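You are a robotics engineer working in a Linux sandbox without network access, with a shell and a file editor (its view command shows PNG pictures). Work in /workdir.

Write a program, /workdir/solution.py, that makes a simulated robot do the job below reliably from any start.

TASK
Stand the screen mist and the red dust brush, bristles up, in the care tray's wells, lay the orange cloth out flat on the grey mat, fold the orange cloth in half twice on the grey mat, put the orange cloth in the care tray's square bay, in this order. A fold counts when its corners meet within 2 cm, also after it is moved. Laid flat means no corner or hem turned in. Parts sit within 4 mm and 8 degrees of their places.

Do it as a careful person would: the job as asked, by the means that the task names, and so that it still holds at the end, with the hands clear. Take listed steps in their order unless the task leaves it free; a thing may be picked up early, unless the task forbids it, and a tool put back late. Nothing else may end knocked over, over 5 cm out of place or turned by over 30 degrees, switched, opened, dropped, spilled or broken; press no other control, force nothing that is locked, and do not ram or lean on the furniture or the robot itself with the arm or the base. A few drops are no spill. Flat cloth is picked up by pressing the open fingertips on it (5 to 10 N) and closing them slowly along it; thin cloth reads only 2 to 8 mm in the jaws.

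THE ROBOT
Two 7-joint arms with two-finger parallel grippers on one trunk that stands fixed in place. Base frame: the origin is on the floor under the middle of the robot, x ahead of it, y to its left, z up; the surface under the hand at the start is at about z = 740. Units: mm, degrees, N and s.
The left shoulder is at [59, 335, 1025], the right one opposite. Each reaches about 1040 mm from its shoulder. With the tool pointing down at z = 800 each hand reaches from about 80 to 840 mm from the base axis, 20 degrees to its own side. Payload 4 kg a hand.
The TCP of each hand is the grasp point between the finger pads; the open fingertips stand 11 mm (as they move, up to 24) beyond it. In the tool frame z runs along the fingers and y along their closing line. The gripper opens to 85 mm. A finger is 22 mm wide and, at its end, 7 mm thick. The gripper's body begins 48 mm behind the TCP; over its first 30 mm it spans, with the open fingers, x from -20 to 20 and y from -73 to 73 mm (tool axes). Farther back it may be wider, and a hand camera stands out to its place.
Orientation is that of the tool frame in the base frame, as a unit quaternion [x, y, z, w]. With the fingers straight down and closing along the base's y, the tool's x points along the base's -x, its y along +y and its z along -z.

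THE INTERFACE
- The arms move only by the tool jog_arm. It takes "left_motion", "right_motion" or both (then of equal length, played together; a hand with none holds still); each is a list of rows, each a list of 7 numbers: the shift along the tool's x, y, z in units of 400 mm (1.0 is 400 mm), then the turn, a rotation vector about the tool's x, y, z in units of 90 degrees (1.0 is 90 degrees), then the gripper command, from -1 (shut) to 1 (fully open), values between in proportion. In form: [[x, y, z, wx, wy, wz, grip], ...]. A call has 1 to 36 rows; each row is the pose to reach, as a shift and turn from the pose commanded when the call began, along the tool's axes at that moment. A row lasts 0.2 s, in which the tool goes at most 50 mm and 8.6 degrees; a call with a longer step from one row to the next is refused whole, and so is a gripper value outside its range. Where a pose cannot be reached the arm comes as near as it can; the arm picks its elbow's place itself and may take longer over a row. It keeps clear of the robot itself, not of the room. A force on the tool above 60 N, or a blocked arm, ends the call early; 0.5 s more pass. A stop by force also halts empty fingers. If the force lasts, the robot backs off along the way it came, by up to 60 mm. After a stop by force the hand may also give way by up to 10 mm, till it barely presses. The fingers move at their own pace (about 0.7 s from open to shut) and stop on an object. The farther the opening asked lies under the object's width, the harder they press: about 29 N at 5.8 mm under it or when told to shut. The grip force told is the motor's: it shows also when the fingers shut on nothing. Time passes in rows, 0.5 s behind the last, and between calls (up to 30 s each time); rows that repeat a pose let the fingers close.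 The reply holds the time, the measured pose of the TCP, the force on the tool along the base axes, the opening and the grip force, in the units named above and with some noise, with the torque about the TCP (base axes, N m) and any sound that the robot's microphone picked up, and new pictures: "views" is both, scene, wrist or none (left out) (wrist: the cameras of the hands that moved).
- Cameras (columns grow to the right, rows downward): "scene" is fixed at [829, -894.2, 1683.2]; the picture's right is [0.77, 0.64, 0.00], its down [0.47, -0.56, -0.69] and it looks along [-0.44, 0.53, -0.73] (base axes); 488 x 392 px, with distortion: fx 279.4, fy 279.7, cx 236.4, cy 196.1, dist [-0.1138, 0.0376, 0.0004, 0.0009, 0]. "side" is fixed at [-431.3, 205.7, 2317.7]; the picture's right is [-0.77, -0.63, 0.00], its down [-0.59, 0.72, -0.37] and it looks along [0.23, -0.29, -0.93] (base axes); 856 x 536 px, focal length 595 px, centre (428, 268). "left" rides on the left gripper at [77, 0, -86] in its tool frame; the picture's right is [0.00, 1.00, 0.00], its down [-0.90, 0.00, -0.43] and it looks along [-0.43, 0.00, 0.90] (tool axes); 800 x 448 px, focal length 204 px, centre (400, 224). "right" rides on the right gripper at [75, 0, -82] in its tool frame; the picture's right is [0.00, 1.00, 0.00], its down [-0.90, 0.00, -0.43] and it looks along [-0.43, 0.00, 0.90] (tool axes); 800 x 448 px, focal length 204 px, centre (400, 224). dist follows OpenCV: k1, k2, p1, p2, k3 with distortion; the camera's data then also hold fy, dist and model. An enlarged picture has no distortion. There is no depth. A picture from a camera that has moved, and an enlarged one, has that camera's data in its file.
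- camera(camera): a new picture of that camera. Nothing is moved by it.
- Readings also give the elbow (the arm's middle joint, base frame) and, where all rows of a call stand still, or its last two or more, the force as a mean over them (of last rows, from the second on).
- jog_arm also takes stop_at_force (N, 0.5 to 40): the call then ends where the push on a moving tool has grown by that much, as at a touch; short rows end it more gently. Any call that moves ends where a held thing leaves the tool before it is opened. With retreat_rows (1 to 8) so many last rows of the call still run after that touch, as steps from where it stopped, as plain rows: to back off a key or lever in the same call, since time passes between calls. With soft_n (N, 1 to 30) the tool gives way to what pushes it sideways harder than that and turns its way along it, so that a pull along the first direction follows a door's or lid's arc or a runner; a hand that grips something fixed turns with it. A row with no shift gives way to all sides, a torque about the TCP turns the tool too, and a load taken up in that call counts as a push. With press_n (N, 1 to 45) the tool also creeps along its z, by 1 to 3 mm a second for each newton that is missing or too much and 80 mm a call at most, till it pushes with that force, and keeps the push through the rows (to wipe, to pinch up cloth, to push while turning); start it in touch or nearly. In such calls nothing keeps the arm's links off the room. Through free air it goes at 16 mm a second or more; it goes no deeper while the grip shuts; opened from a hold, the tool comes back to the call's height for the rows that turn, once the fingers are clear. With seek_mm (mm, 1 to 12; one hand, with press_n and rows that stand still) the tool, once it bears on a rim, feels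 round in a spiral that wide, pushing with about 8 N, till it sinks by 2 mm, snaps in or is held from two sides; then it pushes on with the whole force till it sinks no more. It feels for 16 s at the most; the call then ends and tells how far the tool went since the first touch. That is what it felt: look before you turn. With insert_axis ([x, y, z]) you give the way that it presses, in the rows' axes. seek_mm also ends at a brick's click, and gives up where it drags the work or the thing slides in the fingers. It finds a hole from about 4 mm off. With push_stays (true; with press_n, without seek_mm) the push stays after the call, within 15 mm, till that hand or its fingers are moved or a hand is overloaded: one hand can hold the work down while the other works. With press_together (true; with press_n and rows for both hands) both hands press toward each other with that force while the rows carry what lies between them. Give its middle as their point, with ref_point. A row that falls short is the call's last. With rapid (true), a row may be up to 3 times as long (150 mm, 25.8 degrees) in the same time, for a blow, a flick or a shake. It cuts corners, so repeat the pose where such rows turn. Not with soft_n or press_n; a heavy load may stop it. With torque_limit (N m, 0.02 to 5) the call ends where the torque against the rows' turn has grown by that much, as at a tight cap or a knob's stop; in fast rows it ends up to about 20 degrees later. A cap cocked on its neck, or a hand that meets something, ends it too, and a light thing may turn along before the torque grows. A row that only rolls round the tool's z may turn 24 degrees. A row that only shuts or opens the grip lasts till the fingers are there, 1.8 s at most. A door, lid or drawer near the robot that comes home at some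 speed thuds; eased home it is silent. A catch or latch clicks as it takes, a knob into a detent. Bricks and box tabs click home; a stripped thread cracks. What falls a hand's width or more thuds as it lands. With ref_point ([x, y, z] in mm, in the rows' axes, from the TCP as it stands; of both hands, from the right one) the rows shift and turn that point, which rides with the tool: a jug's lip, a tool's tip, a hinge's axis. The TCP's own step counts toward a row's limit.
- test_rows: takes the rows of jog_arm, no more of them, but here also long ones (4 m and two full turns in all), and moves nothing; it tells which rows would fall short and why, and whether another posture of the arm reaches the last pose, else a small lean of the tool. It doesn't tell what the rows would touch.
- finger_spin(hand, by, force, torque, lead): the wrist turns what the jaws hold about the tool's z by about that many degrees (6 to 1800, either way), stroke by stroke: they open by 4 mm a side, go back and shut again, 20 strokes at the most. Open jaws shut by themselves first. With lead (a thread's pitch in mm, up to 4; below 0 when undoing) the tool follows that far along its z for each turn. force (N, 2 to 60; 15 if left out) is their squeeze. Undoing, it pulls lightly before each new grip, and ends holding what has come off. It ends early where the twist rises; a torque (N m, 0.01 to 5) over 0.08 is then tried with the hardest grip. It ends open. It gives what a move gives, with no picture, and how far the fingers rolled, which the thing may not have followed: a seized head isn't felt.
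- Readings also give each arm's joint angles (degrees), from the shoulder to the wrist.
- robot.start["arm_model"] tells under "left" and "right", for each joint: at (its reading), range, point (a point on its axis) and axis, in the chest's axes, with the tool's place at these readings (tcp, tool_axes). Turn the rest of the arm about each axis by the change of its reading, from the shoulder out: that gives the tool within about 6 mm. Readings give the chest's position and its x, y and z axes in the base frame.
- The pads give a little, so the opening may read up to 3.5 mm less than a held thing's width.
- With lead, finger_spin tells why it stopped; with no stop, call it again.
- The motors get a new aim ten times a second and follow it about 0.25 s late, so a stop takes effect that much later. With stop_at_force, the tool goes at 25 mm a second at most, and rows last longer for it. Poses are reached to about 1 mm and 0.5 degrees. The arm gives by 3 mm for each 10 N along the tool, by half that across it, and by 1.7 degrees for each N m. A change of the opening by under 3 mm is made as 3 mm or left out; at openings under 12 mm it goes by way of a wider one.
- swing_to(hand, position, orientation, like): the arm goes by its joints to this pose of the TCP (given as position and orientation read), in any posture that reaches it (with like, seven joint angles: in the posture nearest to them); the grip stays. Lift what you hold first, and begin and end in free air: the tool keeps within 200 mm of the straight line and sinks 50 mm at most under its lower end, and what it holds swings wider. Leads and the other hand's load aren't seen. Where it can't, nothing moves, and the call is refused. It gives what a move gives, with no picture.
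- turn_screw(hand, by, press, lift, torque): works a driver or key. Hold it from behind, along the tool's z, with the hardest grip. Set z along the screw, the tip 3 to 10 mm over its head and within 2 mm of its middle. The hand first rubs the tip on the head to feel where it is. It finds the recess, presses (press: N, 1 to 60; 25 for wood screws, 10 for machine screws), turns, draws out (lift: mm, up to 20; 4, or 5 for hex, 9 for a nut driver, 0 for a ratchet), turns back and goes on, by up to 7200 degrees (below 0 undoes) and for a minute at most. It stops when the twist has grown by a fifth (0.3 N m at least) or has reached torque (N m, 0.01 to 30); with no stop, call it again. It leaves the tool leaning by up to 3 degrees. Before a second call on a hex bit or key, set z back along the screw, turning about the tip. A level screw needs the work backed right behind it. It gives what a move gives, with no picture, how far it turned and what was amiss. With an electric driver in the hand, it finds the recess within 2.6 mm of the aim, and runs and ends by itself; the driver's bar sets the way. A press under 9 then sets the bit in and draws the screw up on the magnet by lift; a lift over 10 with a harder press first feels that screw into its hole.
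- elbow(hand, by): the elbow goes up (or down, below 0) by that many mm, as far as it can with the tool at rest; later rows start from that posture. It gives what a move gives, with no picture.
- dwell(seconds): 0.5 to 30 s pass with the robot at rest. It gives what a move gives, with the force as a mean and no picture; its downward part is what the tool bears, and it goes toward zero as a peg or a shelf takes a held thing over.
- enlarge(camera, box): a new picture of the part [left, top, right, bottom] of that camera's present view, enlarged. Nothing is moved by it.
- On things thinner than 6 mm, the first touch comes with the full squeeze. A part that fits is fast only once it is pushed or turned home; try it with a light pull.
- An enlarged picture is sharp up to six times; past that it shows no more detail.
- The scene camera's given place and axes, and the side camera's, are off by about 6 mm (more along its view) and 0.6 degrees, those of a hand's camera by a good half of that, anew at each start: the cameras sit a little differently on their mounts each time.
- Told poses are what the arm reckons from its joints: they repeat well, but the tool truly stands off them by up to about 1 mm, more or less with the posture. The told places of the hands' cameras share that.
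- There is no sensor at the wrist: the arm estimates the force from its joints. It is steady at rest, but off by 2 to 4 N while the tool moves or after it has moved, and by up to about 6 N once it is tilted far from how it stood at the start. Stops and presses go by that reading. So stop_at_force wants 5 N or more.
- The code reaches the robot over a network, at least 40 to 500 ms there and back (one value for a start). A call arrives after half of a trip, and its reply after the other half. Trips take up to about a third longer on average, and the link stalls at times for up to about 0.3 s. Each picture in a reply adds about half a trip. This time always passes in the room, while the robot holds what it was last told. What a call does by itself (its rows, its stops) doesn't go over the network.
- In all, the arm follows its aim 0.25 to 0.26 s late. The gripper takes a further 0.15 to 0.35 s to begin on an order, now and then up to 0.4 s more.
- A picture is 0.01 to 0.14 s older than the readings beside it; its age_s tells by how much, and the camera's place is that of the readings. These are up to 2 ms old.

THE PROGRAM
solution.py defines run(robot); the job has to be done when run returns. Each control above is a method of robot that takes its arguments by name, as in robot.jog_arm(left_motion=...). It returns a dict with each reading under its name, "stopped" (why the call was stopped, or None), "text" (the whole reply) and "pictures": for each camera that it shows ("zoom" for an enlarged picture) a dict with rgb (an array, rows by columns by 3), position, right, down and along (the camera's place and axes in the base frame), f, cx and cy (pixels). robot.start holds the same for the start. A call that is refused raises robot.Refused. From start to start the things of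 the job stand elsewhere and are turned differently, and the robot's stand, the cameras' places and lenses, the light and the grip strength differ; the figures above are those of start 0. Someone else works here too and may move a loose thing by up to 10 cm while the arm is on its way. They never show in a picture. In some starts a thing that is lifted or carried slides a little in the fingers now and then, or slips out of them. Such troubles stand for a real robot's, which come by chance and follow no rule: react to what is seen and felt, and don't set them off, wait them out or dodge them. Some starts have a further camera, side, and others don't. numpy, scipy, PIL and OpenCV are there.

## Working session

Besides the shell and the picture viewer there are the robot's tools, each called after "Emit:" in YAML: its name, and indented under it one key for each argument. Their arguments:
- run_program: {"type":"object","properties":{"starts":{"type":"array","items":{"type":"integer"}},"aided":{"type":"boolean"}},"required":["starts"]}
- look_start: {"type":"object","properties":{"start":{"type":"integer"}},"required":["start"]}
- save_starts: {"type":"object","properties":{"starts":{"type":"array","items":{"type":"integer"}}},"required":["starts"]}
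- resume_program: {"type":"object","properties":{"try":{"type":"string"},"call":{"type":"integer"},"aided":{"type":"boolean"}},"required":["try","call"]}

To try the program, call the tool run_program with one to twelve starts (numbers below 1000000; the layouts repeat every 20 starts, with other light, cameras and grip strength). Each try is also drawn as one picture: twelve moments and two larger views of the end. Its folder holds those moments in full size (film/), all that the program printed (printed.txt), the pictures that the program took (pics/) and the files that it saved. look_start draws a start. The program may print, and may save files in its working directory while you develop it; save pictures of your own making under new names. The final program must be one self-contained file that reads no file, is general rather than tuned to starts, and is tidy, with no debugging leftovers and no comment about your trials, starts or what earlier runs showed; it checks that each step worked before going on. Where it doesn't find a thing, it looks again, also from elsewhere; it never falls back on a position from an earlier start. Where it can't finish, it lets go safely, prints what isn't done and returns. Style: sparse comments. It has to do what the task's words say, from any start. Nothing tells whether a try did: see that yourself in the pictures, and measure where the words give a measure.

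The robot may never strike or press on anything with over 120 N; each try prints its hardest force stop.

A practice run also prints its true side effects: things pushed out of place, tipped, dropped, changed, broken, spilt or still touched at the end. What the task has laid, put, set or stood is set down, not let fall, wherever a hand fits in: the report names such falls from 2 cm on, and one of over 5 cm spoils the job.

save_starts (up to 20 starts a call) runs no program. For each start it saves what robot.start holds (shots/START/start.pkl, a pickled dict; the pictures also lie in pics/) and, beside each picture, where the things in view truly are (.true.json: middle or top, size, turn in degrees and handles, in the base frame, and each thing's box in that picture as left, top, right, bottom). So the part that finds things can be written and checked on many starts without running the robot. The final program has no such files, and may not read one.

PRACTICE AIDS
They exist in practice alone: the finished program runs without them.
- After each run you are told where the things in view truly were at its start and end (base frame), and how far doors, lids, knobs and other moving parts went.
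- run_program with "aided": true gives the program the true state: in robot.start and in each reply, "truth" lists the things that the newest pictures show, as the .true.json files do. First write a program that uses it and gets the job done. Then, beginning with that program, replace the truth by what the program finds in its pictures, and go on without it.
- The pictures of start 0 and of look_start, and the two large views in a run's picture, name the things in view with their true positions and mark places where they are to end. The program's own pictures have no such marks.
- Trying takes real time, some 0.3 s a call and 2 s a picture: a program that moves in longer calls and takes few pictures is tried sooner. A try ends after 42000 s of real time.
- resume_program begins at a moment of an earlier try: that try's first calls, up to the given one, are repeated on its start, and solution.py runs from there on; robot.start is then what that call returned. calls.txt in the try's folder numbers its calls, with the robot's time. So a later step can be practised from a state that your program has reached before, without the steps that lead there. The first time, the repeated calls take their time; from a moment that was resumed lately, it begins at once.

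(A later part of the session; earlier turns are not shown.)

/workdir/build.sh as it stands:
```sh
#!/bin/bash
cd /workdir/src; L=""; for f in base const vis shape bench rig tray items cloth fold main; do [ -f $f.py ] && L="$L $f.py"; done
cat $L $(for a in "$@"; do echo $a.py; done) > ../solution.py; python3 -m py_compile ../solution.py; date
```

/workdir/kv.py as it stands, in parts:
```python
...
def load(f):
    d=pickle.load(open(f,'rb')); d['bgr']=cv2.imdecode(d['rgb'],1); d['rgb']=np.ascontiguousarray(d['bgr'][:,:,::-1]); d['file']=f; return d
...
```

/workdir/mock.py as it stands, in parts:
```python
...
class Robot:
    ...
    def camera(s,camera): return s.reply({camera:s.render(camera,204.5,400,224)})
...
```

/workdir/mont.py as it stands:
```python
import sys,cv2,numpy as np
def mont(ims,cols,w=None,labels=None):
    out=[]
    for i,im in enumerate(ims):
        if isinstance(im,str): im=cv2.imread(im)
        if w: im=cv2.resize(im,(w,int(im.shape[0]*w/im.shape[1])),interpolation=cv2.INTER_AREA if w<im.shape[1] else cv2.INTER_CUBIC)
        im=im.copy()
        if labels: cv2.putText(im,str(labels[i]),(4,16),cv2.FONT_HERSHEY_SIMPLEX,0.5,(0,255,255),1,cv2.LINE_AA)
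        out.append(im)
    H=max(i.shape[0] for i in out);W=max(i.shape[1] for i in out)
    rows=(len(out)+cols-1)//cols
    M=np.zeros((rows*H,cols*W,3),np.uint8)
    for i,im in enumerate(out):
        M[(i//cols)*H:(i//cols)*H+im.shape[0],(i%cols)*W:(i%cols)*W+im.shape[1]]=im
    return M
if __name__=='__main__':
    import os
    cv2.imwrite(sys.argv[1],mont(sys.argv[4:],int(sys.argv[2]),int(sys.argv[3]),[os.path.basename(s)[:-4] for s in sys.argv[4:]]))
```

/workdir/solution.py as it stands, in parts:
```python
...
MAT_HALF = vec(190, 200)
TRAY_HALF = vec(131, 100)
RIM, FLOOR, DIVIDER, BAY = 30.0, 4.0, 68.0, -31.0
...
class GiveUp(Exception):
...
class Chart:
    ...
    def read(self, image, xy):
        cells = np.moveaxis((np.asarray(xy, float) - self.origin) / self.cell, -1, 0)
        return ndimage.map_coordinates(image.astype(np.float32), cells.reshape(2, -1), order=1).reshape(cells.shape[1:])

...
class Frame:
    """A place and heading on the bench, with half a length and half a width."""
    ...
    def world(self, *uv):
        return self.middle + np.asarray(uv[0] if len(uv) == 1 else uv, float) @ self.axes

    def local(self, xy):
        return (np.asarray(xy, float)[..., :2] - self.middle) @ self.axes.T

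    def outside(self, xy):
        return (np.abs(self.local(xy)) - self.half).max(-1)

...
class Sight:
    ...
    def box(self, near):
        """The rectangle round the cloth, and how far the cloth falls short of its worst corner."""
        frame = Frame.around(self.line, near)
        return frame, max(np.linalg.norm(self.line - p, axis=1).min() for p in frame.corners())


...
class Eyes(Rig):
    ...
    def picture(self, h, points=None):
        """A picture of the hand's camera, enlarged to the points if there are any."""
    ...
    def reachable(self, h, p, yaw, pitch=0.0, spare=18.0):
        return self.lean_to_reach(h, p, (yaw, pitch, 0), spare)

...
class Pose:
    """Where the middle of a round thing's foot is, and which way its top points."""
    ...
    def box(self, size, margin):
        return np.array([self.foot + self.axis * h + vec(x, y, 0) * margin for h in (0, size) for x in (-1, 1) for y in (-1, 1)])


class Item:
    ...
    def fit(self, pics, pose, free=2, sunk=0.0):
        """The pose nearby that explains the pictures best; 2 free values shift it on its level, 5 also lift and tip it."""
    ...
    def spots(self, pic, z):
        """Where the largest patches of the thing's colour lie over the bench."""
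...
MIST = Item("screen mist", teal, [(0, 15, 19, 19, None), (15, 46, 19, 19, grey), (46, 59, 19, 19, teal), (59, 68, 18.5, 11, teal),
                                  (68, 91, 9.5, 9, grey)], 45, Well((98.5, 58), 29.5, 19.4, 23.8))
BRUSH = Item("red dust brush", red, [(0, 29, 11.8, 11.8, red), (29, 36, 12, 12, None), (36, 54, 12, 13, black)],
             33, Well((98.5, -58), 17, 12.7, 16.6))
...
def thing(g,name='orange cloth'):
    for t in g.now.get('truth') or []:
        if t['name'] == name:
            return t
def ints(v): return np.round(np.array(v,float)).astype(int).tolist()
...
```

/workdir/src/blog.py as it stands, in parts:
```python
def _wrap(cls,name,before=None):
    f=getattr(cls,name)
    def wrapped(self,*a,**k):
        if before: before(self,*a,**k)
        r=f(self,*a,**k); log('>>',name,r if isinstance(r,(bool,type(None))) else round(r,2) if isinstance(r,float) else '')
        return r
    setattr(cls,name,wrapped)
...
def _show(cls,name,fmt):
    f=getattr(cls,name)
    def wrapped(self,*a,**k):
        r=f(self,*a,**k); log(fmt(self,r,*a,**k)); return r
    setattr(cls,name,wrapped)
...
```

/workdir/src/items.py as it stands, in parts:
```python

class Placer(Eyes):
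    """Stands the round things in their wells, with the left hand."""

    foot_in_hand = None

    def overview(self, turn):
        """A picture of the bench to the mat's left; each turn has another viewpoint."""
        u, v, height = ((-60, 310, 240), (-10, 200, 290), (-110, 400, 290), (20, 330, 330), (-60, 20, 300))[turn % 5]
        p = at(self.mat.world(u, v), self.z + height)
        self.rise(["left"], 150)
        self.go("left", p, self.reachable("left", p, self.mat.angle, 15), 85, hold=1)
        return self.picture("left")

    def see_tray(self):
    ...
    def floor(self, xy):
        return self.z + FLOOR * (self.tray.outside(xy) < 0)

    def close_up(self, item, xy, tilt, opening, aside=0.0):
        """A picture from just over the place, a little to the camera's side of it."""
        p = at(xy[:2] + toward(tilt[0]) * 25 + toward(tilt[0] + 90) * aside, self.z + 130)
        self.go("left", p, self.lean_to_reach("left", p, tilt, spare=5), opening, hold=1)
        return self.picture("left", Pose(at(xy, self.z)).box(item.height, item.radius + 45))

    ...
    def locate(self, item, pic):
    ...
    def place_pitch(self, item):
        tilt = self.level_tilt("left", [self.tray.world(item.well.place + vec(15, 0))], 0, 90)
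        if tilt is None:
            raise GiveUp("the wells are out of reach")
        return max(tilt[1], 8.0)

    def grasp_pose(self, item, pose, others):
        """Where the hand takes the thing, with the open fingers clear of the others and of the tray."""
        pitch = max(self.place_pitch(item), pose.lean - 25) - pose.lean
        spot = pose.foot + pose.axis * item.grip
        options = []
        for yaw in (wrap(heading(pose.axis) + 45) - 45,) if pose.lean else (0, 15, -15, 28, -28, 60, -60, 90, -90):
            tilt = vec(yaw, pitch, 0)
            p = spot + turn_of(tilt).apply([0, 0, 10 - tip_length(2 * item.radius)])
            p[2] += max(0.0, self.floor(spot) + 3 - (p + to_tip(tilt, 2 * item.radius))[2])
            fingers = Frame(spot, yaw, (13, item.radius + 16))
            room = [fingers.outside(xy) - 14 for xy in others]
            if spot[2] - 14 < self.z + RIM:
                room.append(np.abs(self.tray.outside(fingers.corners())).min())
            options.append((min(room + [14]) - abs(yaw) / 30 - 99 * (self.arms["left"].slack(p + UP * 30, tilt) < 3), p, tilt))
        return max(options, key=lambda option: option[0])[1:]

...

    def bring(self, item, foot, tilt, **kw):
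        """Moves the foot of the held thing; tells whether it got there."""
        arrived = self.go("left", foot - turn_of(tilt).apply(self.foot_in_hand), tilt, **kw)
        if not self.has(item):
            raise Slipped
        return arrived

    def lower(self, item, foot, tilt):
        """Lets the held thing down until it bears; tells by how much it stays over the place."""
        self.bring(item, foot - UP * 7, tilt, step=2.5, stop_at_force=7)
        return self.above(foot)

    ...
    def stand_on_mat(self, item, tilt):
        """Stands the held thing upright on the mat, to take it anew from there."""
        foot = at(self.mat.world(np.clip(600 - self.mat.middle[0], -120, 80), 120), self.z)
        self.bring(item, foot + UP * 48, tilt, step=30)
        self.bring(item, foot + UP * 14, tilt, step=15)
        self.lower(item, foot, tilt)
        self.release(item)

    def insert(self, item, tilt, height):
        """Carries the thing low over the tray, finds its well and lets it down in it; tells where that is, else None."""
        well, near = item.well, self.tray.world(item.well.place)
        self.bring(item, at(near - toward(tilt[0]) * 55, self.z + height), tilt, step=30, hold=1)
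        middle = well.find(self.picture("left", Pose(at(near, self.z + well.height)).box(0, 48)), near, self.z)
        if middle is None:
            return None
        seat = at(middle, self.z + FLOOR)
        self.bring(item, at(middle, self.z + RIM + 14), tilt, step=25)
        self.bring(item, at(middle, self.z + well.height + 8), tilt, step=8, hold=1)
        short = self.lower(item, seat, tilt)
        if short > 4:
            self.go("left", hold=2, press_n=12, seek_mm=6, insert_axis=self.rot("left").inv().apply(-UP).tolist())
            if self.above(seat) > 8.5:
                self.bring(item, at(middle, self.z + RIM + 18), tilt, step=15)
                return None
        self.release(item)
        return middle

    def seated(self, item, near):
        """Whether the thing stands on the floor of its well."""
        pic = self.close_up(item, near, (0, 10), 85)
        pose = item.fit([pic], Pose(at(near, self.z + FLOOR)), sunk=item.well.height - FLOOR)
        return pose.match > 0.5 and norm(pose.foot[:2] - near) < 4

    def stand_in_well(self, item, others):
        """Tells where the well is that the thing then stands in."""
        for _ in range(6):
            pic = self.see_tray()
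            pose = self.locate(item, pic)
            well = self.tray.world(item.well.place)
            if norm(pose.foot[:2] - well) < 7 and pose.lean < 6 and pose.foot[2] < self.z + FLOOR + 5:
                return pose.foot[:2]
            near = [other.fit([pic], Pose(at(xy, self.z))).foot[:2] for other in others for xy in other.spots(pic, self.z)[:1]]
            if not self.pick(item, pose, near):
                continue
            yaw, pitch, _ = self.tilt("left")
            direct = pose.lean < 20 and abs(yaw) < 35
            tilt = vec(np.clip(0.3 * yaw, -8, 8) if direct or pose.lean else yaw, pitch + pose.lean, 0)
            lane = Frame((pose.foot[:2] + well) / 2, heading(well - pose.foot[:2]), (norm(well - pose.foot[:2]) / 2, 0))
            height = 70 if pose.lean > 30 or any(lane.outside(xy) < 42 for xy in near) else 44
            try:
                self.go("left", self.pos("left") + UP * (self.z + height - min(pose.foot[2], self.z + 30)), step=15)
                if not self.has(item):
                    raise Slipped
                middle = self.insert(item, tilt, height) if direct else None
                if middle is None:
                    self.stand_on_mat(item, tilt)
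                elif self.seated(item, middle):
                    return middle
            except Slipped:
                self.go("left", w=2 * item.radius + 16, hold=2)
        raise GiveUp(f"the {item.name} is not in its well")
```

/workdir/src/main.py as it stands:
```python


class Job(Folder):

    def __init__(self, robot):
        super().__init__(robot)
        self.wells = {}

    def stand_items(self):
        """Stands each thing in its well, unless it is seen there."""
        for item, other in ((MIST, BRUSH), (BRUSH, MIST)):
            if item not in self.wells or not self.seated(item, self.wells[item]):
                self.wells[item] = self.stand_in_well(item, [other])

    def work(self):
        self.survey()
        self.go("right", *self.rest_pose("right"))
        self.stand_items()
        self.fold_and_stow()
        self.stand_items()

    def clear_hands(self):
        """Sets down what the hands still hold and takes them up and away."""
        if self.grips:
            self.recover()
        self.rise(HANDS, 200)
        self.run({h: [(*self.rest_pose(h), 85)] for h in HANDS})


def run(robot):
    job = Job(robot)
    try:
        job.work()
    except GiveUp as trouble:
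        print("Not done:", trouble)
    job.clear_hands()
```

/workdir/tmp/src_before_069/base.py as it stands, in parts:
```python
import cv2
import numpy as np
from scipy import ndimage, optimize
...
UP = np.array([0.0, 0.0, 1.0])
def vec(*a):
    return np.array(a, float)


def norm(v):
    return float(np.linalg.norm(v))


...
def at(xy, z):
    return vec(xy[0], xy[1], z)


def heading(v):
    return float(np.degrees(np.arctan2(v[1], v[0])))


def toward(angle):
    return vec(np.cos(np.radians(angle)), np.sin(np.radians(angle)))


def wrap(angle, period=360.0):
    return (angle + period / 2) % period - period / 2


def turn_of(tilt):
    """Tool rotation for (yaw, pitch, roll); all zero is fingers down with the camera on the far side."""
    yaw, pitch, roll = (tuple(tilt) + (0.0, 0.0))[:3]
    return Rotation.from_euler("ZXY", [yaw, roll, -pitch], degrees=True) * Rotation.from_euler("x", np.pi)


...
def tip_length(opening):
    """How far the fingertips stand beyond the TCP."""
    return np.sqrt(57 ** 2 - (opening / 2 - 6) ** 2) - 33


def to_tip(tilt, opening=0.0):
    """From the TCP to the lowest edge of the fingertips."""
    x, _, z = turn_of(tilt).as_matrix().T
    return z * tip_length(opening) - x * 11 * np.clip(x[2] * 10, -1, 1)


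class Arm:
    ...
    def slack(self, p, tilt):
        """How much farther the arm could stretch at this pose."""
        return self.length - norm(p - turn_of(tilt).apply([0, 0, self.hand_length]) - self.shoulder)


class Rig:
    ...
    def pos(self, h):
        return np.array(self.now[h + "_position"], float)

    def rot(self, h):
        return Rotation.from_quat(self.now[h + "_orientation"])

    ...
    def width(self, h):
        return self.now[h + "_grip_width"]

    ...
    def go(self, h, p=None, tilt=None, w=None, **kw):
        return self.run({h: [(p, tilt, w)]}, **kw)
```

```bash
cd /workdir; for s in 80 86 89; do echo == $s; awk '/MIST DONE/{f=1} f' runs/070_start$s/log.txt | grep -vE 'enla|came' | head -24 | cut -c1-190; done; echo == 85; awk '/MIST DONE/{f=1} /BRUSH DONE/{f=0} f' runs/070_start85/log.txt | cut -c1-170
```

```text
== 80
MIST DONE
#35 60.5s/186 jog_ rise<overview | l [814,323,890] [0,12,0] w85.1 F[-3,0,0] I[508,224,768] t0
#36 63.3s/192 jog_ overview<see_tray | l [610,264,982] [0,15,0] w85.1 F[-3,0,2] I[508,224,768] t0
TRAY [687.8 266.9] -0.1
LOCATED [508.  224.7 740. ] 0 0.69
#38 66.3s/202 jog_ close_up<pick | l [532,225,870] [0,10,0] w41.2 F[0,0,1] I[508,224,768] t0
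#40 67.5s/206 jog_ pick<stand_in_well | l [506,226,837] [0,10,0] w41.2 F[-3,0,3] I[508,224,768] t0
#41 70.3s/213 jog_ pick<stand_in_well | l [507,225,786] [0,10,0] w41.2 F[-4,0,4] I[508,224,768] t0
#43 72.4s/222 jog_ pick<stand_in_well | l [507,225,786] [0,10,0] w24.8 F[-4,0,4] I[508,224,768] t0
#44 74.4s/229 jog_ stand_in_well<_siw2 | l [505,225,829] [0,10,0] w24.8 F[-1,0,2] I[506,224,811] t1
#45 76.7s/238 jog_ bring<insert | l [730,208,832] [0,10,0] w15.1 F[-4,1,-1] I[727,260,757] t87 STOP stopped in row 9 (left hand): the held thing left the tool; the comman
#46 78.3s/243 jog_ stand_in_well<_siw2 | l [729,208,832] [0,10,0] w39.2 F[-4,1,-1] I[728,258,756] t90
#47 79.4s/246 jog_ rise<overview | l [729,208,890] [0,10,0] w39.2 F[-2,1,2] I[728,258,756] t90
#48 81.2s/250 jog_ overview<see_tray | l [609,264,980] [0,15,0] w85.1 F[-2,0,1] I[728,258,756] t90
TRAY [688.  265.1] -0.0
#50 84.3s/260 jog_ close_up<any_pose | l [746,195,868] [0,12,0] w85.1 F[-2,2,3] I[728,258,756] t90
#52 86.6s/267 jog_ close_up<any_pose | l [747,302,871] [0,13,0] w85.1 F[-3,0,2] I[728,258,756] t90
LOCATED [713.7 236.3 755.5] 90 0.96
#54 96.9s/300 jog_ pick<stand_in_well | l [739,281,844] [34,-10,0] w41.9 F[-3,-1,3] I[728,258,756] t90 !! left hand out of reach,approached as far as the arm can: row 6 (row 6: joint 4 at it
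#55 99.0s/307 jog_ pick<stand_in_well | l [736,279,834] [37,-12,0] w41.9 F[-2,-2,3] I[728,258,756] t90 !! left hand out of reach,approached as far as the arm can: row 3 (row 3: joint 4 at it
#56 100.5s/311 jog_ rise<overview | l [736,280,890] [37,-7,-4] w41.9 F[0,0,1] I[728,258,756] t90
#57 102.5s/316 jog_ overview<see_tray | l [609,265,979] [0,15,0] w85.1 F[-1,2,1] I[728,258,756] t90
TRAY [687.9 267. ] -0.0
#59 106.1s/328 jog_ close_up<any_pose | l [747,193,869] [0,12,0] w85.1 F[-1,0,2] I[728,258,756] t90
== 86
MIST DONE
#35 71.6s/215 jog_ rise<overview | l [660,374,890] [0,10,0] w85.3 F[0,-2,0] I[344,250,768] t0
#36 73.6s/220 jog_ overview<see_tray | l [457,315,978] [0,15,0] w85.3 F[0,-1,1] I[344,250,768] t0
TRAY [535.9 316.4] -0.0
LOCATED [341.7 250.2 739.6] 0 0.72
#38 77.8s/234 jog_ close_up<pick | l [367,251,870] [0,8,0] w41.8 F[-1,-1,-1] I[344,250,768] t0
#40 79.5s/239 jog_ pick<stand_in_well | l [341,250,836] [0,8,0] w41.8 F[1,-1,-1] I[344,250,768] t0
#41 82.6s/248 jog_ pick<stand_in_well | l [341,251,786] [0,8,0] w41.8 F[0,-3,0] I[344,250,768] t0
#43 85.6s/258 jog_ pick<stand_in_well | l [341,251,786] [0,8,0] w24.5 F[0,-3,0] I[344,251,768] t0
#44 87.1s/264 jog_ stand_in_well<_siw2 | l [341,251,831] [0,8,0] w24.5 F[1,-2,0] I[344,251,813] t0
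#45 89.2s/272 jog_ bring<insert | l [498,256,831] [0,8,0] w15.8 F[0,-2,0] I[509,238,756] t89 STOP stopped in row 6 (left hand): the held thing left the tool; the comman
#46 91.3s/278 jog_ stand_in_well<_siw2 | l [498,256,831] [0,8,0] w40.0 F[0,-2,0] I[509,237,756] t90
#47 92.5s/281 jog_ rise<overview | l [498,256,890] [0,8,0] w40.0 F[-1,-3,0] I[509,237,756] t90
#48 94.7s/287 jog_ overview<see_tray | l [457,314,979] [0,15,0] w85.3 F[-1,-1,-1] I[509,237,756] t90
TRAY [536.  316.4] 0.0
#50 98.8s/300 jog_ close_up<any_pose | l [520,182,869] [0,12,0] w85.3 F[0,-1,1] I[509,237,756] t90
#52 101.0s/307 jog_ close_up<any_pose | l [521,292,870] [0,12,0] w85.3 F[-1,-3,0] I[509,237,756] t90
LOCATED [481.4 236.1 757. ] 90 0.97
#54 110.1s/337 jog_ pick<stand_in_well | l [520,238,826] [3,-25,0] w42.1 F[0,-2,1] I[509,237,756] t90
#55 112.8s/344 jog_ pick<stand_in_well | l [520,238,790] [3,-25,0] w42.1 F[-1,-1,3] I[509,237,756] t90 STOP stopped in row 10 (left hand): the force on the tool changed by as muc
#56 114.3s/348 jog_ rise<overview | l [520,238,889] [4,-25,0] w42.1 F[0,-1,0] I[509,237,756] t90
#57 116.4s/353 jog_ overview<see_tray | l [458,315,979] [0,14,0] w85.3 F[-1,-2,-1] I[509,237,756] t90
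TRAY [536.  316.4] -0.0
#59 120.5s/365 jog_ close_up<any_pose | l [521,181,869] [0,12,0] w85.3 F[-1,0,0] I[509,237,756] t90
== 89
MIST DONE
#35 69.0s/210 jog_ rise<overview | l [763,423,890] [0,10,0] w85.2 F[-2,-1,0] I[454,322,768] t0
#36 71.8s/217 jog_ overview<see_tray | l [558,365,980] [0,15,0] w85.2 F[-1,0,1] I[454,322,768] t0
TRAY [636.6 365.2] -0.0
LOCATED [454.5 321.5 740.1] 0 0.68
#38 75.7s/229 jog_ close_up<pick | l [479,322,870] [0,8,0] w41.2 F[0,0,1] I[454,322,768] t0
#40 77.2s/235 jog_ pick<stand_in_well | l [452,322,837] [0,8,0] w41.2 F[-1,0,2] I[454,322,768] t0
#41 80.2s/242 jog_ pick<stand_in_well | l [452,321,786] [0,8,0] w41.2 F[0,0,1] I[454,322,768] t0
#43 82.9s/252 jog_ pick<stand_in_well | l [453,321,786] [0,8,0] w24.4 F[0,0,1] I[453,321,768] t0
#44 84.2s/258 jog_ stand_in_well<_siw2 | l [452,321,830] [0,8,0] w24.4 F[0,-1,0] I[453,321,812] t0
#45 87.5s/273 jog_ bring<insert | l [678,306,830] [0,8,0] w24.4 F[1,0,1] I[679,307,811] t0
#47 89.6s/282 jog_ bring<insert | l [737,308,831] [0,8,0] w14.4 F[-1,0,1] I[747,343,762] t76 STOP stopped in row 3 (left hand): the held thing left the tool; the comman
#48 91.6s/287 jog_ stand_in_well<_siw2 | l [736,308,831] [0,8,0] w39.6 F[-1,0,1] I[747,343,762] t76
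#49 92.8s/290 jog_ rise<overview | l [736,308,890] [0,8,0] w39.6 F[-1,0,-1] I[747,343,762] t76
#50 94.9s/296 jog_ overview<see_tray | l [558,365,980] [0,15,0] w84.8 F[-1,0,0] I[747,343,762] t76
TRAY [637.6 365.1] 0.0
#52 99.2s/310 jog_ close_up<any_pose | l [768,301,870] [0,12,0] w84.8 F[-1,0,0] I[747,343,762] t76
#54 101.4s/317 jog_ close_up<any_pose | l [768,411,871] [0,12,0] w84.8 F[0,0,0] I[747,343,762] t76
LOCATED [738.7 368.1 755.4] 77 0.94
#56 114.9s/360 jog_ pick<stand_in_well | l [756,370,847] [-36,-7,1] w41.6 F[-1,0,1] I[747,343,762] t76 !! left hand out of reach,approached as far as the arm can: row 6 (row 6: joint 4 at it
#57 116.7s/367 jog_ pick<stand_in_well | l [754,366,838] [-40,-8,1] w42.0 F[-1,0,0] I[747,343,762] t76 !! left hand out of reach,approached as far as the arm can: row 3 (row 3: joint 4 at it
#58 118.3s/371 jog_ rise<overview | l [753,366,890] [-40,-4,5] w41.6 F[0,0,0] I[747,343,762] t76
#59 120.8s/377 jog_ overview<see_tray | l [558,365,982] [0,15,0] w85.2 F[-1,0,1] I[747,343,762] t76
TRAY [636.6 365.1] -0.0
== 85
MIST DONE
#35 66.3s/200 jog_ rise<overview | l [762,322,892] [0,10,0] w85.1 F[0,1,0] I[459,194,768] t0
#36 68.3s/206 jog_ overview<see_tray | l [556,265,979] [0,15,0] w85.1 F[0,0,2] I[459,194,768] t0
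#37 Nones/207 came overview<see_tray I[459,194,768] t0
TRAY [635.6 264.9] 0.0
LOCATED [459.9 192.5 740.9] 0 0.68
#38 72.4s/218 jog_ close_up<pick | l [484,192,871] [0,8,0] w41.3 F[-1,1,0] I[459,194,768] t0
#39 Nones/221 enla close_up<pick I[459,194,768] t0
#40 73.8s/224 jog_ pick<stand_in_well | l [457,194,838] [0,8,0] w41.3 F[1,-1,1] I[459,194,768] t0
#41 76.7s/231 jog_ pick<stand_in_well | l [457,192,787] [0,8,0] w41.3 F[0,-1,2] I[459,194,768] t0
#42 Nones/232 enla pick<stand_in_well I[459,194,768] t0
#43 79.5s/240 jog_ pick<stand_in_well | l [457,192,788] [0,8,0] w25.3 F[1,0,2] I[459,193,768] t1
#44 80.8s/246 jog_ stand_in_well<_siw2 | l [457,192,832] [0,8,0] w25.3 F[2,-1,-1] I[459,192,812] t1
#45 83.4s/254 jog_ bring<insert | l [678,208,831] [0,8,0] w25.3 F[1,0,1] I[680,208,812] t1
#46 Nones/256 enla insert<stand_in_well I[680,208,812] t1
#47 85.2s/261 jog_ bring<insert | l [734,205,831] [0,7,0] w25.3 F[1,-1,0] I[736,206,811] t1
#48 86.7s/267 jog_ bring<insert | l [735,206,813] [0,8,0] w25.3 F[2,0,0] I[738,206,794] t1
#49 88.8s/274 jog_ bring<lower | l [735,207,803] [0,8,0] w25.3 F[0,-1,3] I[737,207,784] t1 STOP stopped in row 7 (left hand): the force on the tool changed by as much
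SHORT 11.7
#50 91.9s/287 jog_ insert<stand_in_well | l [734,208,791] [0,9,0] w25.3 F[-2,0,2] T0.09 r-0.3 I[736,207,772] t0 STOP stopped in row 3 (left hand): it sank and bears again
#51 93.8s/294 jog_ release<insert | l [734,208,791] [0,9,0] w39.7 F[-2,-1,1] I[736,208,772] t0
#52 95.2s/298 jog_ release<insert | l [734,208,842] [0,9,0] w39.7 F[0,1,0] I[736,208,772] t0
#53 96.9s/302 jog_ close_up<seated | l [762,206,871] [0,10,0] w85.1 F[-1,0,0] I[736,208,772] t0
#54 Nones/304 enla close_up<seated I[736,208,772] t0
SEATED True
```

```bash
cd /workdir && python3 kv.py 3 600 "runs/070_start80/k049*" "runs/070_start86/k049*" "runs/070_start89/k051*" "runs/070_start80/k051*" "runs/070_start86/k051*" "runs/070_start89/k055*"; sed -n 1,100p src/tray.py
```

```text
def teal(rgb):
    r, g, b = channels(rgb)
    return (b - r > 0.19 * (r + g + b + 8)) & (g > 0.8 * b)


def red(rgb):
    r, g, b = channels(rgb)
    return (r - g > 0.12 * (r + g + 8)) & (g - b < 0.5 * (r - g))


def black(rgb):
    r, g, b = channels(rgb)
    return (np.abs(r - g) < 0.12 * (r + g + 8)) & (g < 75)


def brightness(rgb):
    return np.log(channels(rgb).mean(0) + 5)


def circle(count):
    return toward(np.arange(count) * 360 / count).T


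def minimise(cost, start, steps):
    start = np.asarray(start, float)
    simplex = start + np.vstack([np.zeros(len(start)), np.diag(steps)])
    return optimize.minimize(cost, start, method="Nelder-Mead",
                             options=dict(initial_simplex=simplex, xatol=0.1, fatol=np.inf, maxfev=90 * len(start))).x


def find_tray(pic, around, z):
    """The tray, by the thin bright lines of its rim and divider; its first axis points to the wells."""
    chart = Chart(around, vec(330, 330), z + RIM, 2.0)
    light = chart.draw(pic, brightness(pic["rgb"]))
    ridges = cv2.GaussianBlur(np.minimum(cv2.morphologyEx(light, cv2.MORPH_TOPHAT, disc(4)) / 0.3, 1), (0, 0), 0.8)
    (length, width), steps = TRAY_HALF - 2, np.linspace(-1, 1, 120)
    lines = np.vstack([np.c_[steps * length, steps * 0 + v] for v in (-width, width)]
                      + [np.c_[steps * 0 + u, steps * width] for u in (-length, DIVIDER, length)])
    best = (-np.inf, None)
    for angle in range(-180, 180, 2):
        cells = np.round(Frame((0, 0), angle).world(lines) / chart.cell).astype(int) + 85
        pattern = np.zeros((171, 171), np.float32)
        pattern[tuple(cells.T)] = 1
        fit = cv2.filter2D(ridges, -1, pattern / pattern.sum(), borderType=cv2.BORDER_CONSTANT)
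        if fit.max() > best[0]:
            best = (fit.max(), np.r_[chart.xy[np.unravel_index(fit.argmax(), fit.shape)], angle])

    def cost(x):
        return -chart.read(ridges, Frame(x[:2], x[2]).world(lines)).mean()

    x = minimise(cost, best[1], [1.5, 1.5, 0.7])
    return Frame(x[:2], x[2], TRAY_HALF) if cost(x) < -0.42 else None


class Well:
    """A round well of the tray: its place there, the height of its rim and the rim's radii."""

    def __init__(self, place, height, inner, outer):
        self.place, self.height, self.inner, self.outer = vec(*place), height, inner, outer

    def find(self, pic, near, z):
        light, ring = brightness(pic["rgb"]), circle(60)
        for step, reach in ((1.0, 14), (0.2, 7)):
            middles = near + step * np.mgrid[-reach:reach + 1, -reach:reach + 1].reshape(2, -1).T
            a, b, c, d = (sample(pic, light, lift_to(middles[:, None] + ring * radius, z + self.height))
                          for radius in (self.inner - 0.8, self.inner + 0.8, self.outer - 0.8, self.outer + 0.8))
            fit = np.nan_to_num(np.clip(b - a, -0.3, 0.3) + np.clip(c - d, -0.3, 0.3)).mean(1)
            near = middles[fit.argmax()]
        return near if fit.max() > 0.22 else None


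class Pose:
    """Where the middle of a round thing's foot is, and which way its top points."""

    def __init__(self, foot, axis=UP):
        self.foot, self.axis = np.array(foot, float), unit(axis)
        self.lean = float(np.degrees(np.arccos(self.axis[2])))
        self.match = 0.0

    def box(self, size, margin):
        return np.array([self.foot + self.axis * h + vec(x, y, 0) * margin for h in (0, size) for x in (-1, 1) for y in (-1, 1)])


class Item:
    """A round thing as a stack of parts: heights, radii and the test for the part's colour."""

    def __init__(self, name, colour, parts, grip, well):
        self.name, self.colour, self.parts, self.grip, self.well = name, colour, parts, grip, well
        self.height, self.radius = parts[-1][1], parts[0][2]

    def paint(self, pic, pose, sunk=0.0):
        """The picture's pixels of each colour, with the thing at this pose."""
        side = unit(np.cross(pose.axis, vec(0.3, 0.9, 0.3) if abs(pose.axis[1]) < 0.7 else vec(1, 0, 0)))
        ring = circle(24) @ np.array([side, np.cross(pose.axis, side)])
        level = (pic["position"] - pose.foot) @ pose.axis
        layers = {part[4]: np.zeros(pic["rgb"].shape[:2], np.uint8) for part in self.parts if part[4]}
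        for low, high, r0, r1, test in sorted(self.parts, key=lambda part: -abs((part[0] + part[1]) / 2 - level)):
            if high > sunk:Traceback (most recent call last):
  File "/workdir/kv.py", line 25, in <module>
    cv2.imwrite('/workdir/tmp/a.png',mont([marked(load(f)) for f in fs],int(sys.argv[1]),int(sys.argv[2]),[label(f) for f in fs]))
                                     ~~~~^^^^^^^^^^^^^^^^^^^^^^^^^^^^^^^^^^^^^^^^^^^^^^^^^^^^^^^^^^^^^^^^^^^^^^^^^^^^^^^^^^^^^^^^
  File "/workdir/mont.py", line 10, in mont
    H=max(i.shape[0] for i in out);W=max(i.shape[1] for i in out)
ValueError: max() iterable argument is empty
```

View /workdir/tmp/a.png

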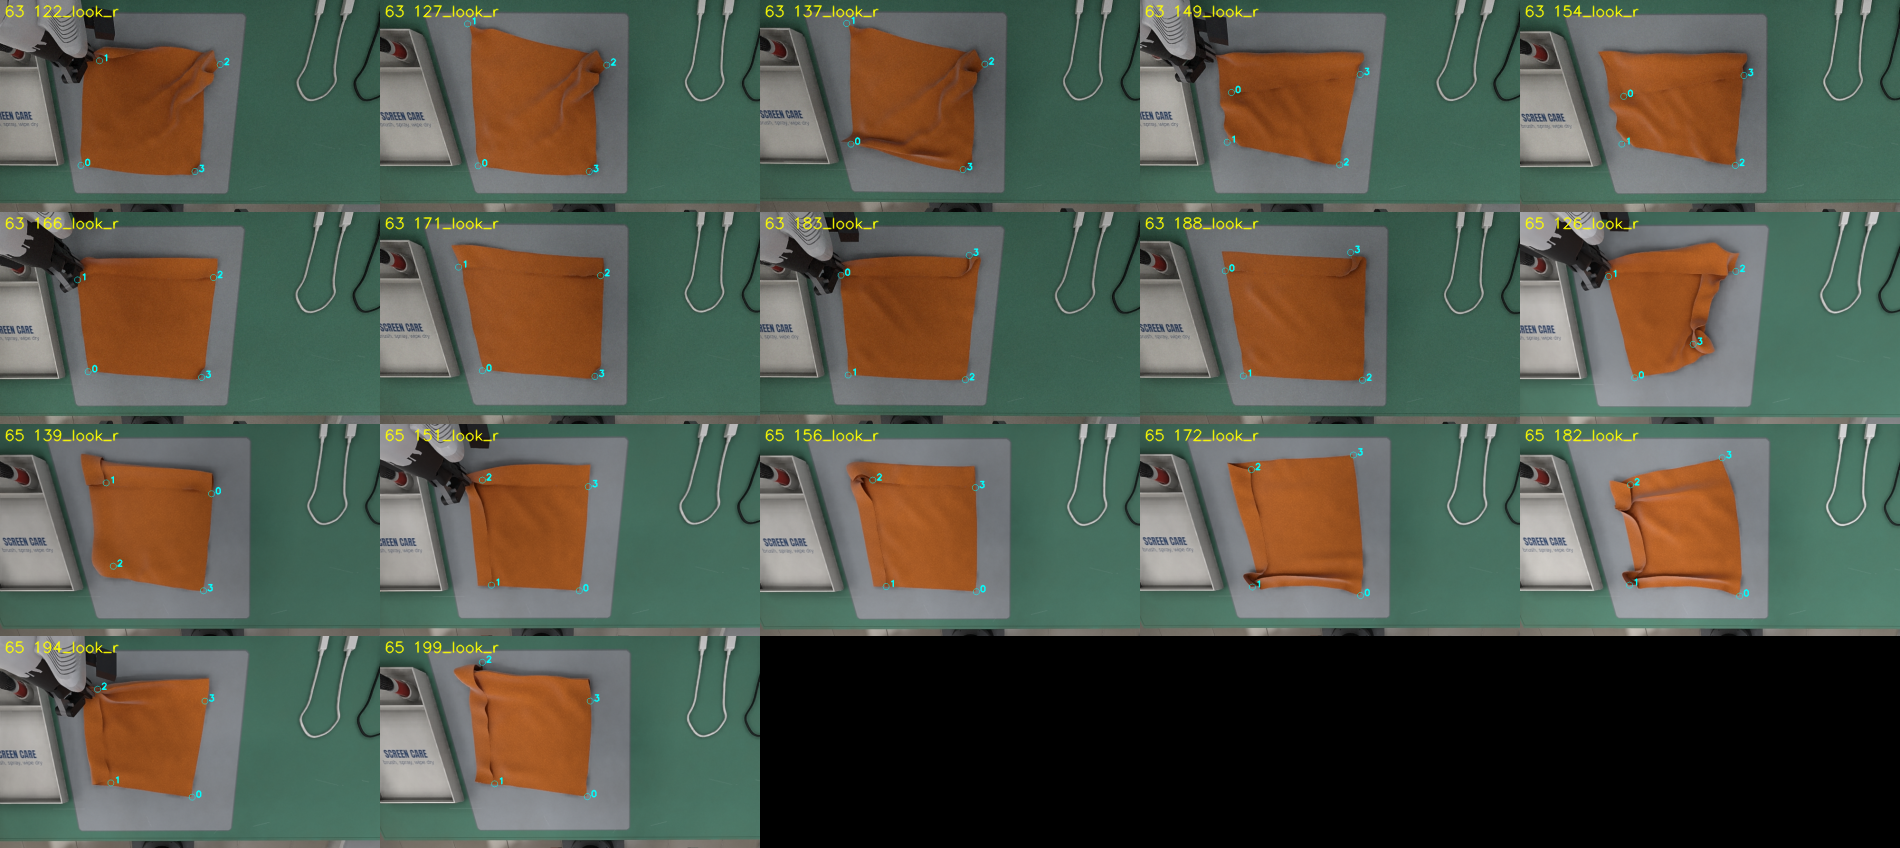

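```bash
cd /workdir && python3 kv.py 3 600 "070_start80/k049*" "070_start86/k049*" "070_start89/k051*" "070_start80/k051*" "070_start86/k051*" "070_start89/k055*"
```

```text
(no output)
```

View /workdir/tmp/a.png

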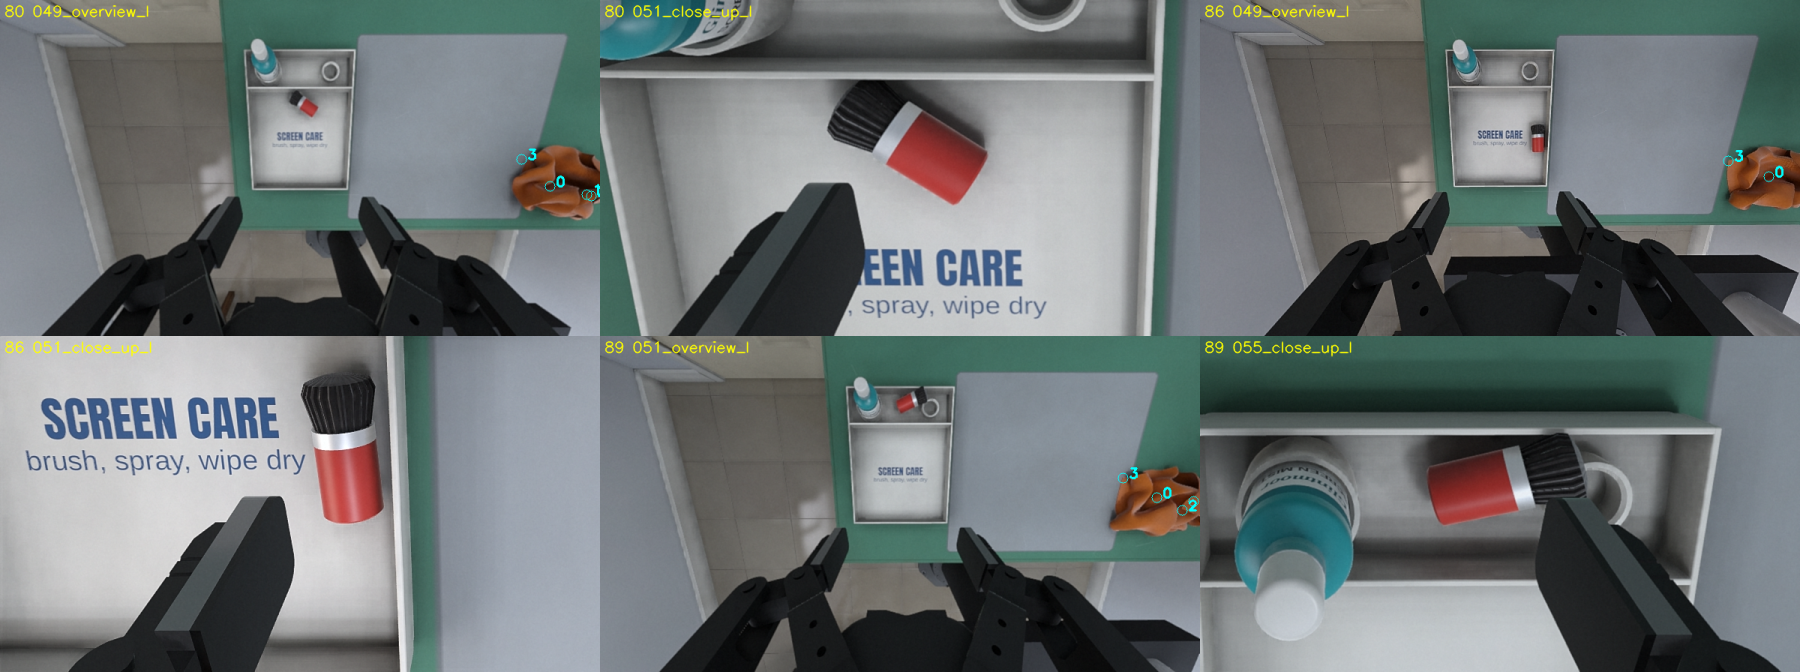

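```bash
cd /workdir && python3 - <<'E'
s=open('src/items.py').read()
a=s.index("    def grasp_pose("); b=s.index("    def bring(")
s=s[:a]+'''    def room(self, points, others):
        """How far the points stay from the bench, the tray, its wells and the other things."""
        height, inside = points[:, 2] - self.z, self.tray.outside(points)
        wall = np.minimum(np.abs(inside + 1.5), np.maximum(np.abs(self.tray.local(points)[:, 0] - DIVIDER), inside)) - 1.5
        posts = [(self.tray.world(it.well.place), it.well.outer, it.well.height) for it in (MIST, BRUSH)]
        posts += [(xy, other.radius, other.height + FLOOR) for other, xy in others]
        gaps = [np.maximum(np.linalg.norm(points[:, :2] - xy, axis=1) - radius, height - top) for xy, radius, top in posts]
        return min(np.min(gaps), np.maximum(wall, height - RIM).min(), 4 * (height - FLOOR * (inside < 0)).min())

    def best_grasp(self, grasps, others, ample):
        for grasp in grasps:
            grasp.room = self.room(grasp.hand(), others)
            if self.arms["left"].slack(grasp.p + UP * 45, grasp.tilt) < 3:
                grasp.room -= 99
        return max(grasps, key=lambda grasp: min(grasp.room, ample) - grasp.cost)

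    def upright_grasp(self, item, pose, others):
        spot, pitch = pose.foot + UP * item.grip, self.place_pitch(item)
        return self.best_grasp([Grasp(spot, vec(yaw, pitch, 0), 10, 2 * item.radius, 18, abs(yaw) / 30)
                                for yaw in (0, 15, -15, 28, -28, 60, -60, 90, -90)], others, 14)

    def fallen_grasp(self, item, pose, others):
        """Best a grasp that lets the hand stand the thing up; else any that has room, to lay it on the mat first."""
        yaw, girth = wrap(heading(pose.axis)), 2 * item.radius
        pitch = max(self.place_pitch(item), pose.lean - 25) - pose.lean
        grasps = [Grasp(pose.foot + pose.axis * item.grip, vec(yaw, pitch, 0), 6, girth, 12, -2, stands=True)]
        for pitch, depth in itertools.product((0, 15, -15, 30, -30), (7, 4)):
            cost = abs(pitch) / 30 + (depth < 5) / 2
            for back, turn, roll in itertools.product((0, 10, 20), (0, 180), (0, 14, -14, 28, -28)):
                grasps.append(Grasp(pose.foot + pose.axis * (item.grip - back), vec(wrap(yaw + turn), pitch, roll),
                                    depth, girth, 6, cost + abs(roll) / 14))
            for aside, turn in itertools.product((0, 6, -6), (90, -90)) if item.height < 70 else ():
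                spot = pose.foot + pose.axis * item.height / 2 + at(toward(yaw + 90), 0) * aside
                grasps.append(Grasp(spot, vec(wrap(yaw + turn), pitch, (pose.lean - 90) * np.sign(turn)), depth, item.height, 8, cost + 1.5))
        return self.best_grasp([grasp for grasp in grasps if abs(grasp.tilt[0]) < 125], others, 4)

    def roll_aside(self, item, pose):
        """Rolls a lying thing toward the tray's middle under the shut fingertips."""
        top = pose.foot + pose.axis * item.grip * 0.8 + UP * item.radius
        way = toward(heading(pose.axis) + 90)
        inward = self.tray.world((BAY if self.tray.local(top)[0] < DIVIDER else item.well.place[0]), 0) - top[:2]
        tilt = self.reachable("left", top + UP * 24, wrap(heading(pose.axis), 180))
        self.run({"left": [(top + UP * up - to_tip(tilt), tilt, 0) for up in (70, 8)]}, hold=2)
        self.run({"left": [(None,)] * 6 + [(self.pos("left") + at(way, 0) * 18 * np.sign(way @ inward),)]}, step=4, press_n=4)

    def pick(self, item, pose, others):
        """Takes the thing and notes where its foot is in the tool's axes; tells the grasp, None if it failed."""
        grasp = (self.fallen_grasp if pose.lean else self.upright_grasp)(item, pose, others)
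        for _ in range(0 if pose.lean else 3):
            seen = item.fit([self.close_up(item, pose.foot, grasp.tilt, grasp.opening)], pose)
            moved, pose = norm(seen.foot - pose.foot), seen
            if pose.match < 0.5:
                return None
            grasp = self.upright_grasp(item, pose, others)
            if moved < 10:
                break
        before = grasp.p - turn_of(grasp.tilt).apply([0, 0, 25 * bool(pose.lean)])
        self.go("left", at(before, max(grasp.p[2] + 50, self.z + item.height + 32)), grasp.tilt, grasp.opening)
        if grasp.room < -1 or not self.run({"left": [(before, grasp.tilt), (grasp.p,)]}, step=5, stop_at_force=9):
            return None
        if not pose.lean:
            seen = item.fit([self.picture("left", pose.box(item.height, item.radius + 15))], pose)
            if seen.match < 0.35 or norm(seen.foot - pose.foot) > 6:
                return None
        self.girth = grasp.girth
        self.go("left", w=grasp.girth - 8, hold=3)
        if not self.has():
            self.go("left", w=grasp.opening + 4, hold=2)
            return None
        self.foot_in_hand = self.rot("left").inv().apply(pose.foot - self.pos("left")) * vec(1, 0, 1)
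        return grasp

    def has(self):
        return abs(self.width("left") - self.girth + 1) < 5.5

'''+s[b:]
a=s.index("    def bring("); b=s.index("    def insert(")
s=s[:a]+'''    def bring(self, foot, tilt, **kw):
        """Moves the foot of the held thing."""
        self.go("left", foot - turn_of(tilt).apply(self.foot_in_hand), tilt, **kw)
        if not self.has():
            raise Slipped

    def lower(self, foot, tilt):
        """Lets the held thing down until it bears; tells by how much it stays over the place."""
        self.bring(foot - UP * 7, tilt, step=2.5, stop_at_force=7)
        return self.above(foot)

    def foot(self):
        return self.pos("left") + self.rot("left").apply(self.foot_in_hand)

    def above(self, foot):
        return (self.foot() - foot)[2]

    def release(self, item):
        self.go("left", w=self.girth + 16, hold=2)
        self.go("left", self.pos("left") + UP * (item.height - item.grip + 30), step=20)

    def set_on_mat(self, item, ahead, height, tilt):
        """Sets the held thing on the mat with its foot at that height, to take it anew from there."""
        foot = at(self.mat.world(np.clip(ahead - self.mat.middle[0], -160, 80), 100), self.z + height)
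        self.bring(at(foot, self.foot()[2]), self.tilt("left"), step=30)
        self.bring(foot + UP * 40, tilt, step=30)
        self.bring(foot + UP * 14, tilt, step=15)
        self.lower(foot, tilt)
        self.release(item)

'''+s[b:]
s=s.replace("self.bring(item, ","self.bring(").replace("self.lower(item, ","self.lower(")
a=s.index("    def stand_in_well(")
s=s[:a]+'''    def deliver(self, item, pose, grasp, others):
        """Takes the held thing to its well, or to the mat if the grasp won't do for that; tells where the well is."""
        well = self.tray.world(item.well.place)
        lane = Frame((pose.foot[:2] + well) / 2, heading(well - pose.foot[:2]), (norm(well - pose.foot[:2]) / 2, 0))
        height = 44 + item.radius * np.sin(np.radians(pose.lean))
        if any(lane.outside(xy) < 42 for _, xy in others):
            height = 70
        self.bring(at(self.foot(), self.z + height), grasp.tilt, step=15)
        yaw, pitch, roll = grasp.tilt
        if pose.lean and not grasp.stands:
            yaw = np.clip(yaw - wrap(heading(pose.axis)), -100, 100)
            self.set_on_mat(item, 470, item.radius * np.sin(np.radians(pose.lean)), vec(yaw, pitch, roll))
        elif pose.lean > 20 or abs(yaw) > 35:
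            self.set_on_mat(item, 600, 0, vec(0 if pose.lean else yaw, pitch + pose.lean, 0))
        else:
            tilt = vec(np.clip(0.3 * yaw, -8, 8), pitch + pose.lean, 0)
            middle = self.insert(item, tilt, height)
            if middle is None:
                self.set_on_mat(item, 600, 0, tilt)
            return middle
        return None

    def stand_in_well(self, item, other):
        """Tells where the well is that the thing then stands in."""
        for _ in range(12):
            pic = self.see_tray()
            pose = self.locate(item, pic)
            if norm(pose.foot[:2] - self.tray.world(item.well.place)) < 7 and not pose.lean and pose.foot[2] < self.z + FLOOR + 5:
                return pose.foot[:2]
            others = [(other, other.fit([pic], Pose(at(xy, self.floor(xy)))).foot[:2]) for xy in other.spots(pic, self.z)[:1]]
            grasp = self.pick(item, pose, others)
            if grasp is None:
                if pose.lean > 60 and self.tray.outside(pose.foot) < 25:
                    self.roll_aside(item, pose)
                continue
            try:
                middle = self.deliver(item, pose, grasp, others)
                if middle is not None and self.seated(item, middle):
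                    return middle
            except Slipped:
                self.go("left", w=self.girth + 16, hold=2)
        raise GiveUp(f"the {item.name} is not in its well")
'''
s=s.replace('''class Placer(Eyes):''','''class Grasp:
    """The fingertips reach depth beyond the spot, and are open by spare more than the girth that they are to hold."""

    def __init__(self, spot, tilt, depth, girth, spare, cost, stands=False):
        self.tilt, self.girth, self.opening, self.cost, self.stands = tilt, girth, girth + spare, cost, stands
        self.p = spot + turn_of(tilt).apply([0, 0, depth - tip_length(girth)])
        self.room = 0.0

    def hand(self):
        """Points on the fingers, their links, the gripper's body and its camera."""
        half, end = self.opening / 2, tip_length(self.opening)
        blocks = (((-11, -4, 4, 11), (half, half + 3.5, half + 7), (end, end - 10, end - 20)),
                  ((-11, 11), (half, half + 12, half + 22), (end - 40,)), ((-20, 20), (0, 35, 70), (-48,)),
                  ((60, 95), (0, 25), (-75, -100)))
        points = np.vstack([list(itertools.product(*block)) for block in blocks])
        return self.p + turn_of(self.tilt).apply(np.vstack([points, points * vec(1, -1, 1)]))


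class Placer(Eyes):''').replace("    foot_in_hand = None\n","    foot_in_hand = girth = None\n")
open('src/items.py','w').write(s)
def sub(f,a,b):
    s=open(f).read(); assert s.count(a)==1,(f,a,s.count(a)); open(f,'w').write(s.replace(a,b))
sub('src/base.py',"import cv2\n","import itertools\n\nimport cv2\n")
sub('src/main.py',"self.stand_in_well(item, [other])","self.stand_in_well(item, other)")
open('src/blog.py','a').write('''
_show(Placer,'fallen_grasp',lambda g,r,*a:f'GRASP {ints(r.p)} {ints(r.tilt)} room {r.room:.1f} girth {r.girth} stands {r.stands}')
_wrap(Placer,'roll_aside')
''')
E
./build.sh dev blog exp22 guard; cat > tmp/gtest.py <<'E'
import runpy,pickle,numpy as np,os
os.chdir('/workdir/tmp'); ns=runpy.run_path('/workdir/solution.py'); globals().update(ns)
class R: start=pickle.load(open('/workdir/shots/1/start.pkl','rb'))
g=Job(R); 
def t(tray,foot,head,lean,item=BRUSH):
    g.tray=Frame(tray,0,TRAY_HALF); g.mat=Frame(vec(*tray)-vec(20,310),0,MAT_HALF)
    pose=Pose(foot,at(toward(head)*np.sin(np.radians(lean)),np.cos(np.radians(lean))))
    r=g.fallen_grasp(item,pose,[(MIST,g.tray.world(MIST.well.place))] if item is BRUSH else [])
    y=turn_of(r.tilt).apply([0,1,0])
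    return ints(r.p),ints(r.tilt),round(r.room,1),r.girth,r.stands,round(abs(y@pose.axis),2)
P=__builtins__.print
P(t((688,265),(713.7,236.3,755.5),57,90)); P(t((538,315),(481.4,236.1,757),3,90)); P(t((637,365),(738.7,368.1,755.4),-72,77))
P('wall',t((538,315),(481.4,230,756),0,90)); P('mat',t((538,315),(470,100,752),0,90),t((738,315),(560,100,752),80,90),t((538,315),(470,100,752),170,90))
P('propped',t((538,315),(481.4,230,756),0,75))
P('mist',t((538,315),(450,237,763),0,90,MIST),t((738,315),(560,100,759),0,90,MIST),t((738,315),(780,280,763),90,90,MIST))
rng=np.random.default_rng(0); n=0;bad=0;st=0
for i in range(60):
    tr=[(538,315),(738,315),(638,215),(638,415)][i%4]; h=rng.uniform(-180,180); c=vec(*tr)+vec(-31,0)+rng.uniform(-120,120,2)
    ext=np.abs(toward(h))*28+np.abs(toward(h+90))*12; mid=vec(*tr)+vec(-31,0); c=mid+np.clip(c-mid,-96+ext,96-ext)
    r=t(tr,at(c-toward(h)*28,756),h,90); bad+=r[2]<0.5; st+=r[4]
    if r[2]<0.5: P(tr,ints(c-mid),int(h),r)
P(bad,st)
E
python3 tmp/gtest.py
```

```text
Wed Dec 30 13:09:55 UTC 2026Traceback (most recent call last):
  File "/workdir/tmp/gtest.py", line 11, in <module>
    P=__builtins__.print
      ^^^^^^^^^^^^^^^^^^
AttributeError: 'dict' object has no attribute 'print'
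```

```bash
cd /workdir && sed -i 's/^P=__builtins__.print/import builtins; P=builtins.print/' tmp/gtest.py && time python3 tmp/gtest.py
```

```text
([721, 247, 772], [57, 0, 0], np.float64(9.4), 23.6, False, np.float64(0.0))
([508, 238, 770], [93, 0, 0], np.float64(6.5), 54, False, np.float64(1.0))
([733, 342, 775], [18, 30, -13], np.float64(3.5), 54, False, np.float64(1.0))
wall ([522, 230, 772], [0, -25, 0], np.float64(2.8), 23.6, True, np.float64(0.0))
mat ([510, 100, 768], [0, -25, 0], np.float64(11.1), 23.6, True, np.float64(0.0)) ([567, 140, 768], [80, -25, 0], np.float64(11.1), 23.6, True, np.float64(0.0)) ([438, 106, 769], [-10, 0, 0], np.float64(21.6), 23.6, False, np.float64(0.0))
propped ([521, 230, 781], [0, -25, 0], np.float64(2.8), 23.6, True, np.float64(0.0))
mist ([502, 237, 778], [0, -25, 0], np.float64(3.0), 38, True, np.float64(0.0)) ([612, 100, 774], [0, -25, 0], np.float64(42.0), 38, True, np.float64(0.0)) ([771, 325, 779], [90, 0, -28], np.float64(2.1), 38, False, np.float64(0.0))
(738, 315) [67, 81] -174 ([779, 397, 773], [6, 0, 0], np.float64(-1.3), 23.6, False, np.float64(0.0))
(538, 315) [67, 82] -5 ([586, 395, 772], [-5, -25, 0], np.float64(-1.3), 23.6, True, np.float64(0.0))
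(738, 315) [82, -67] -93 ([786, 263, 772], [-94, 0, 14], np.float64(-1.3), 23.6, False, np.float64(0.0))
(638, 215) [76, -56] 108 ([679, 171, 772], [109, -25, 0], np.float64(-1.1), 23.6, True, np.float64(0.0))
4 16
real	0m3.861s
user	0m4.011s
sys	0m0.044s
```

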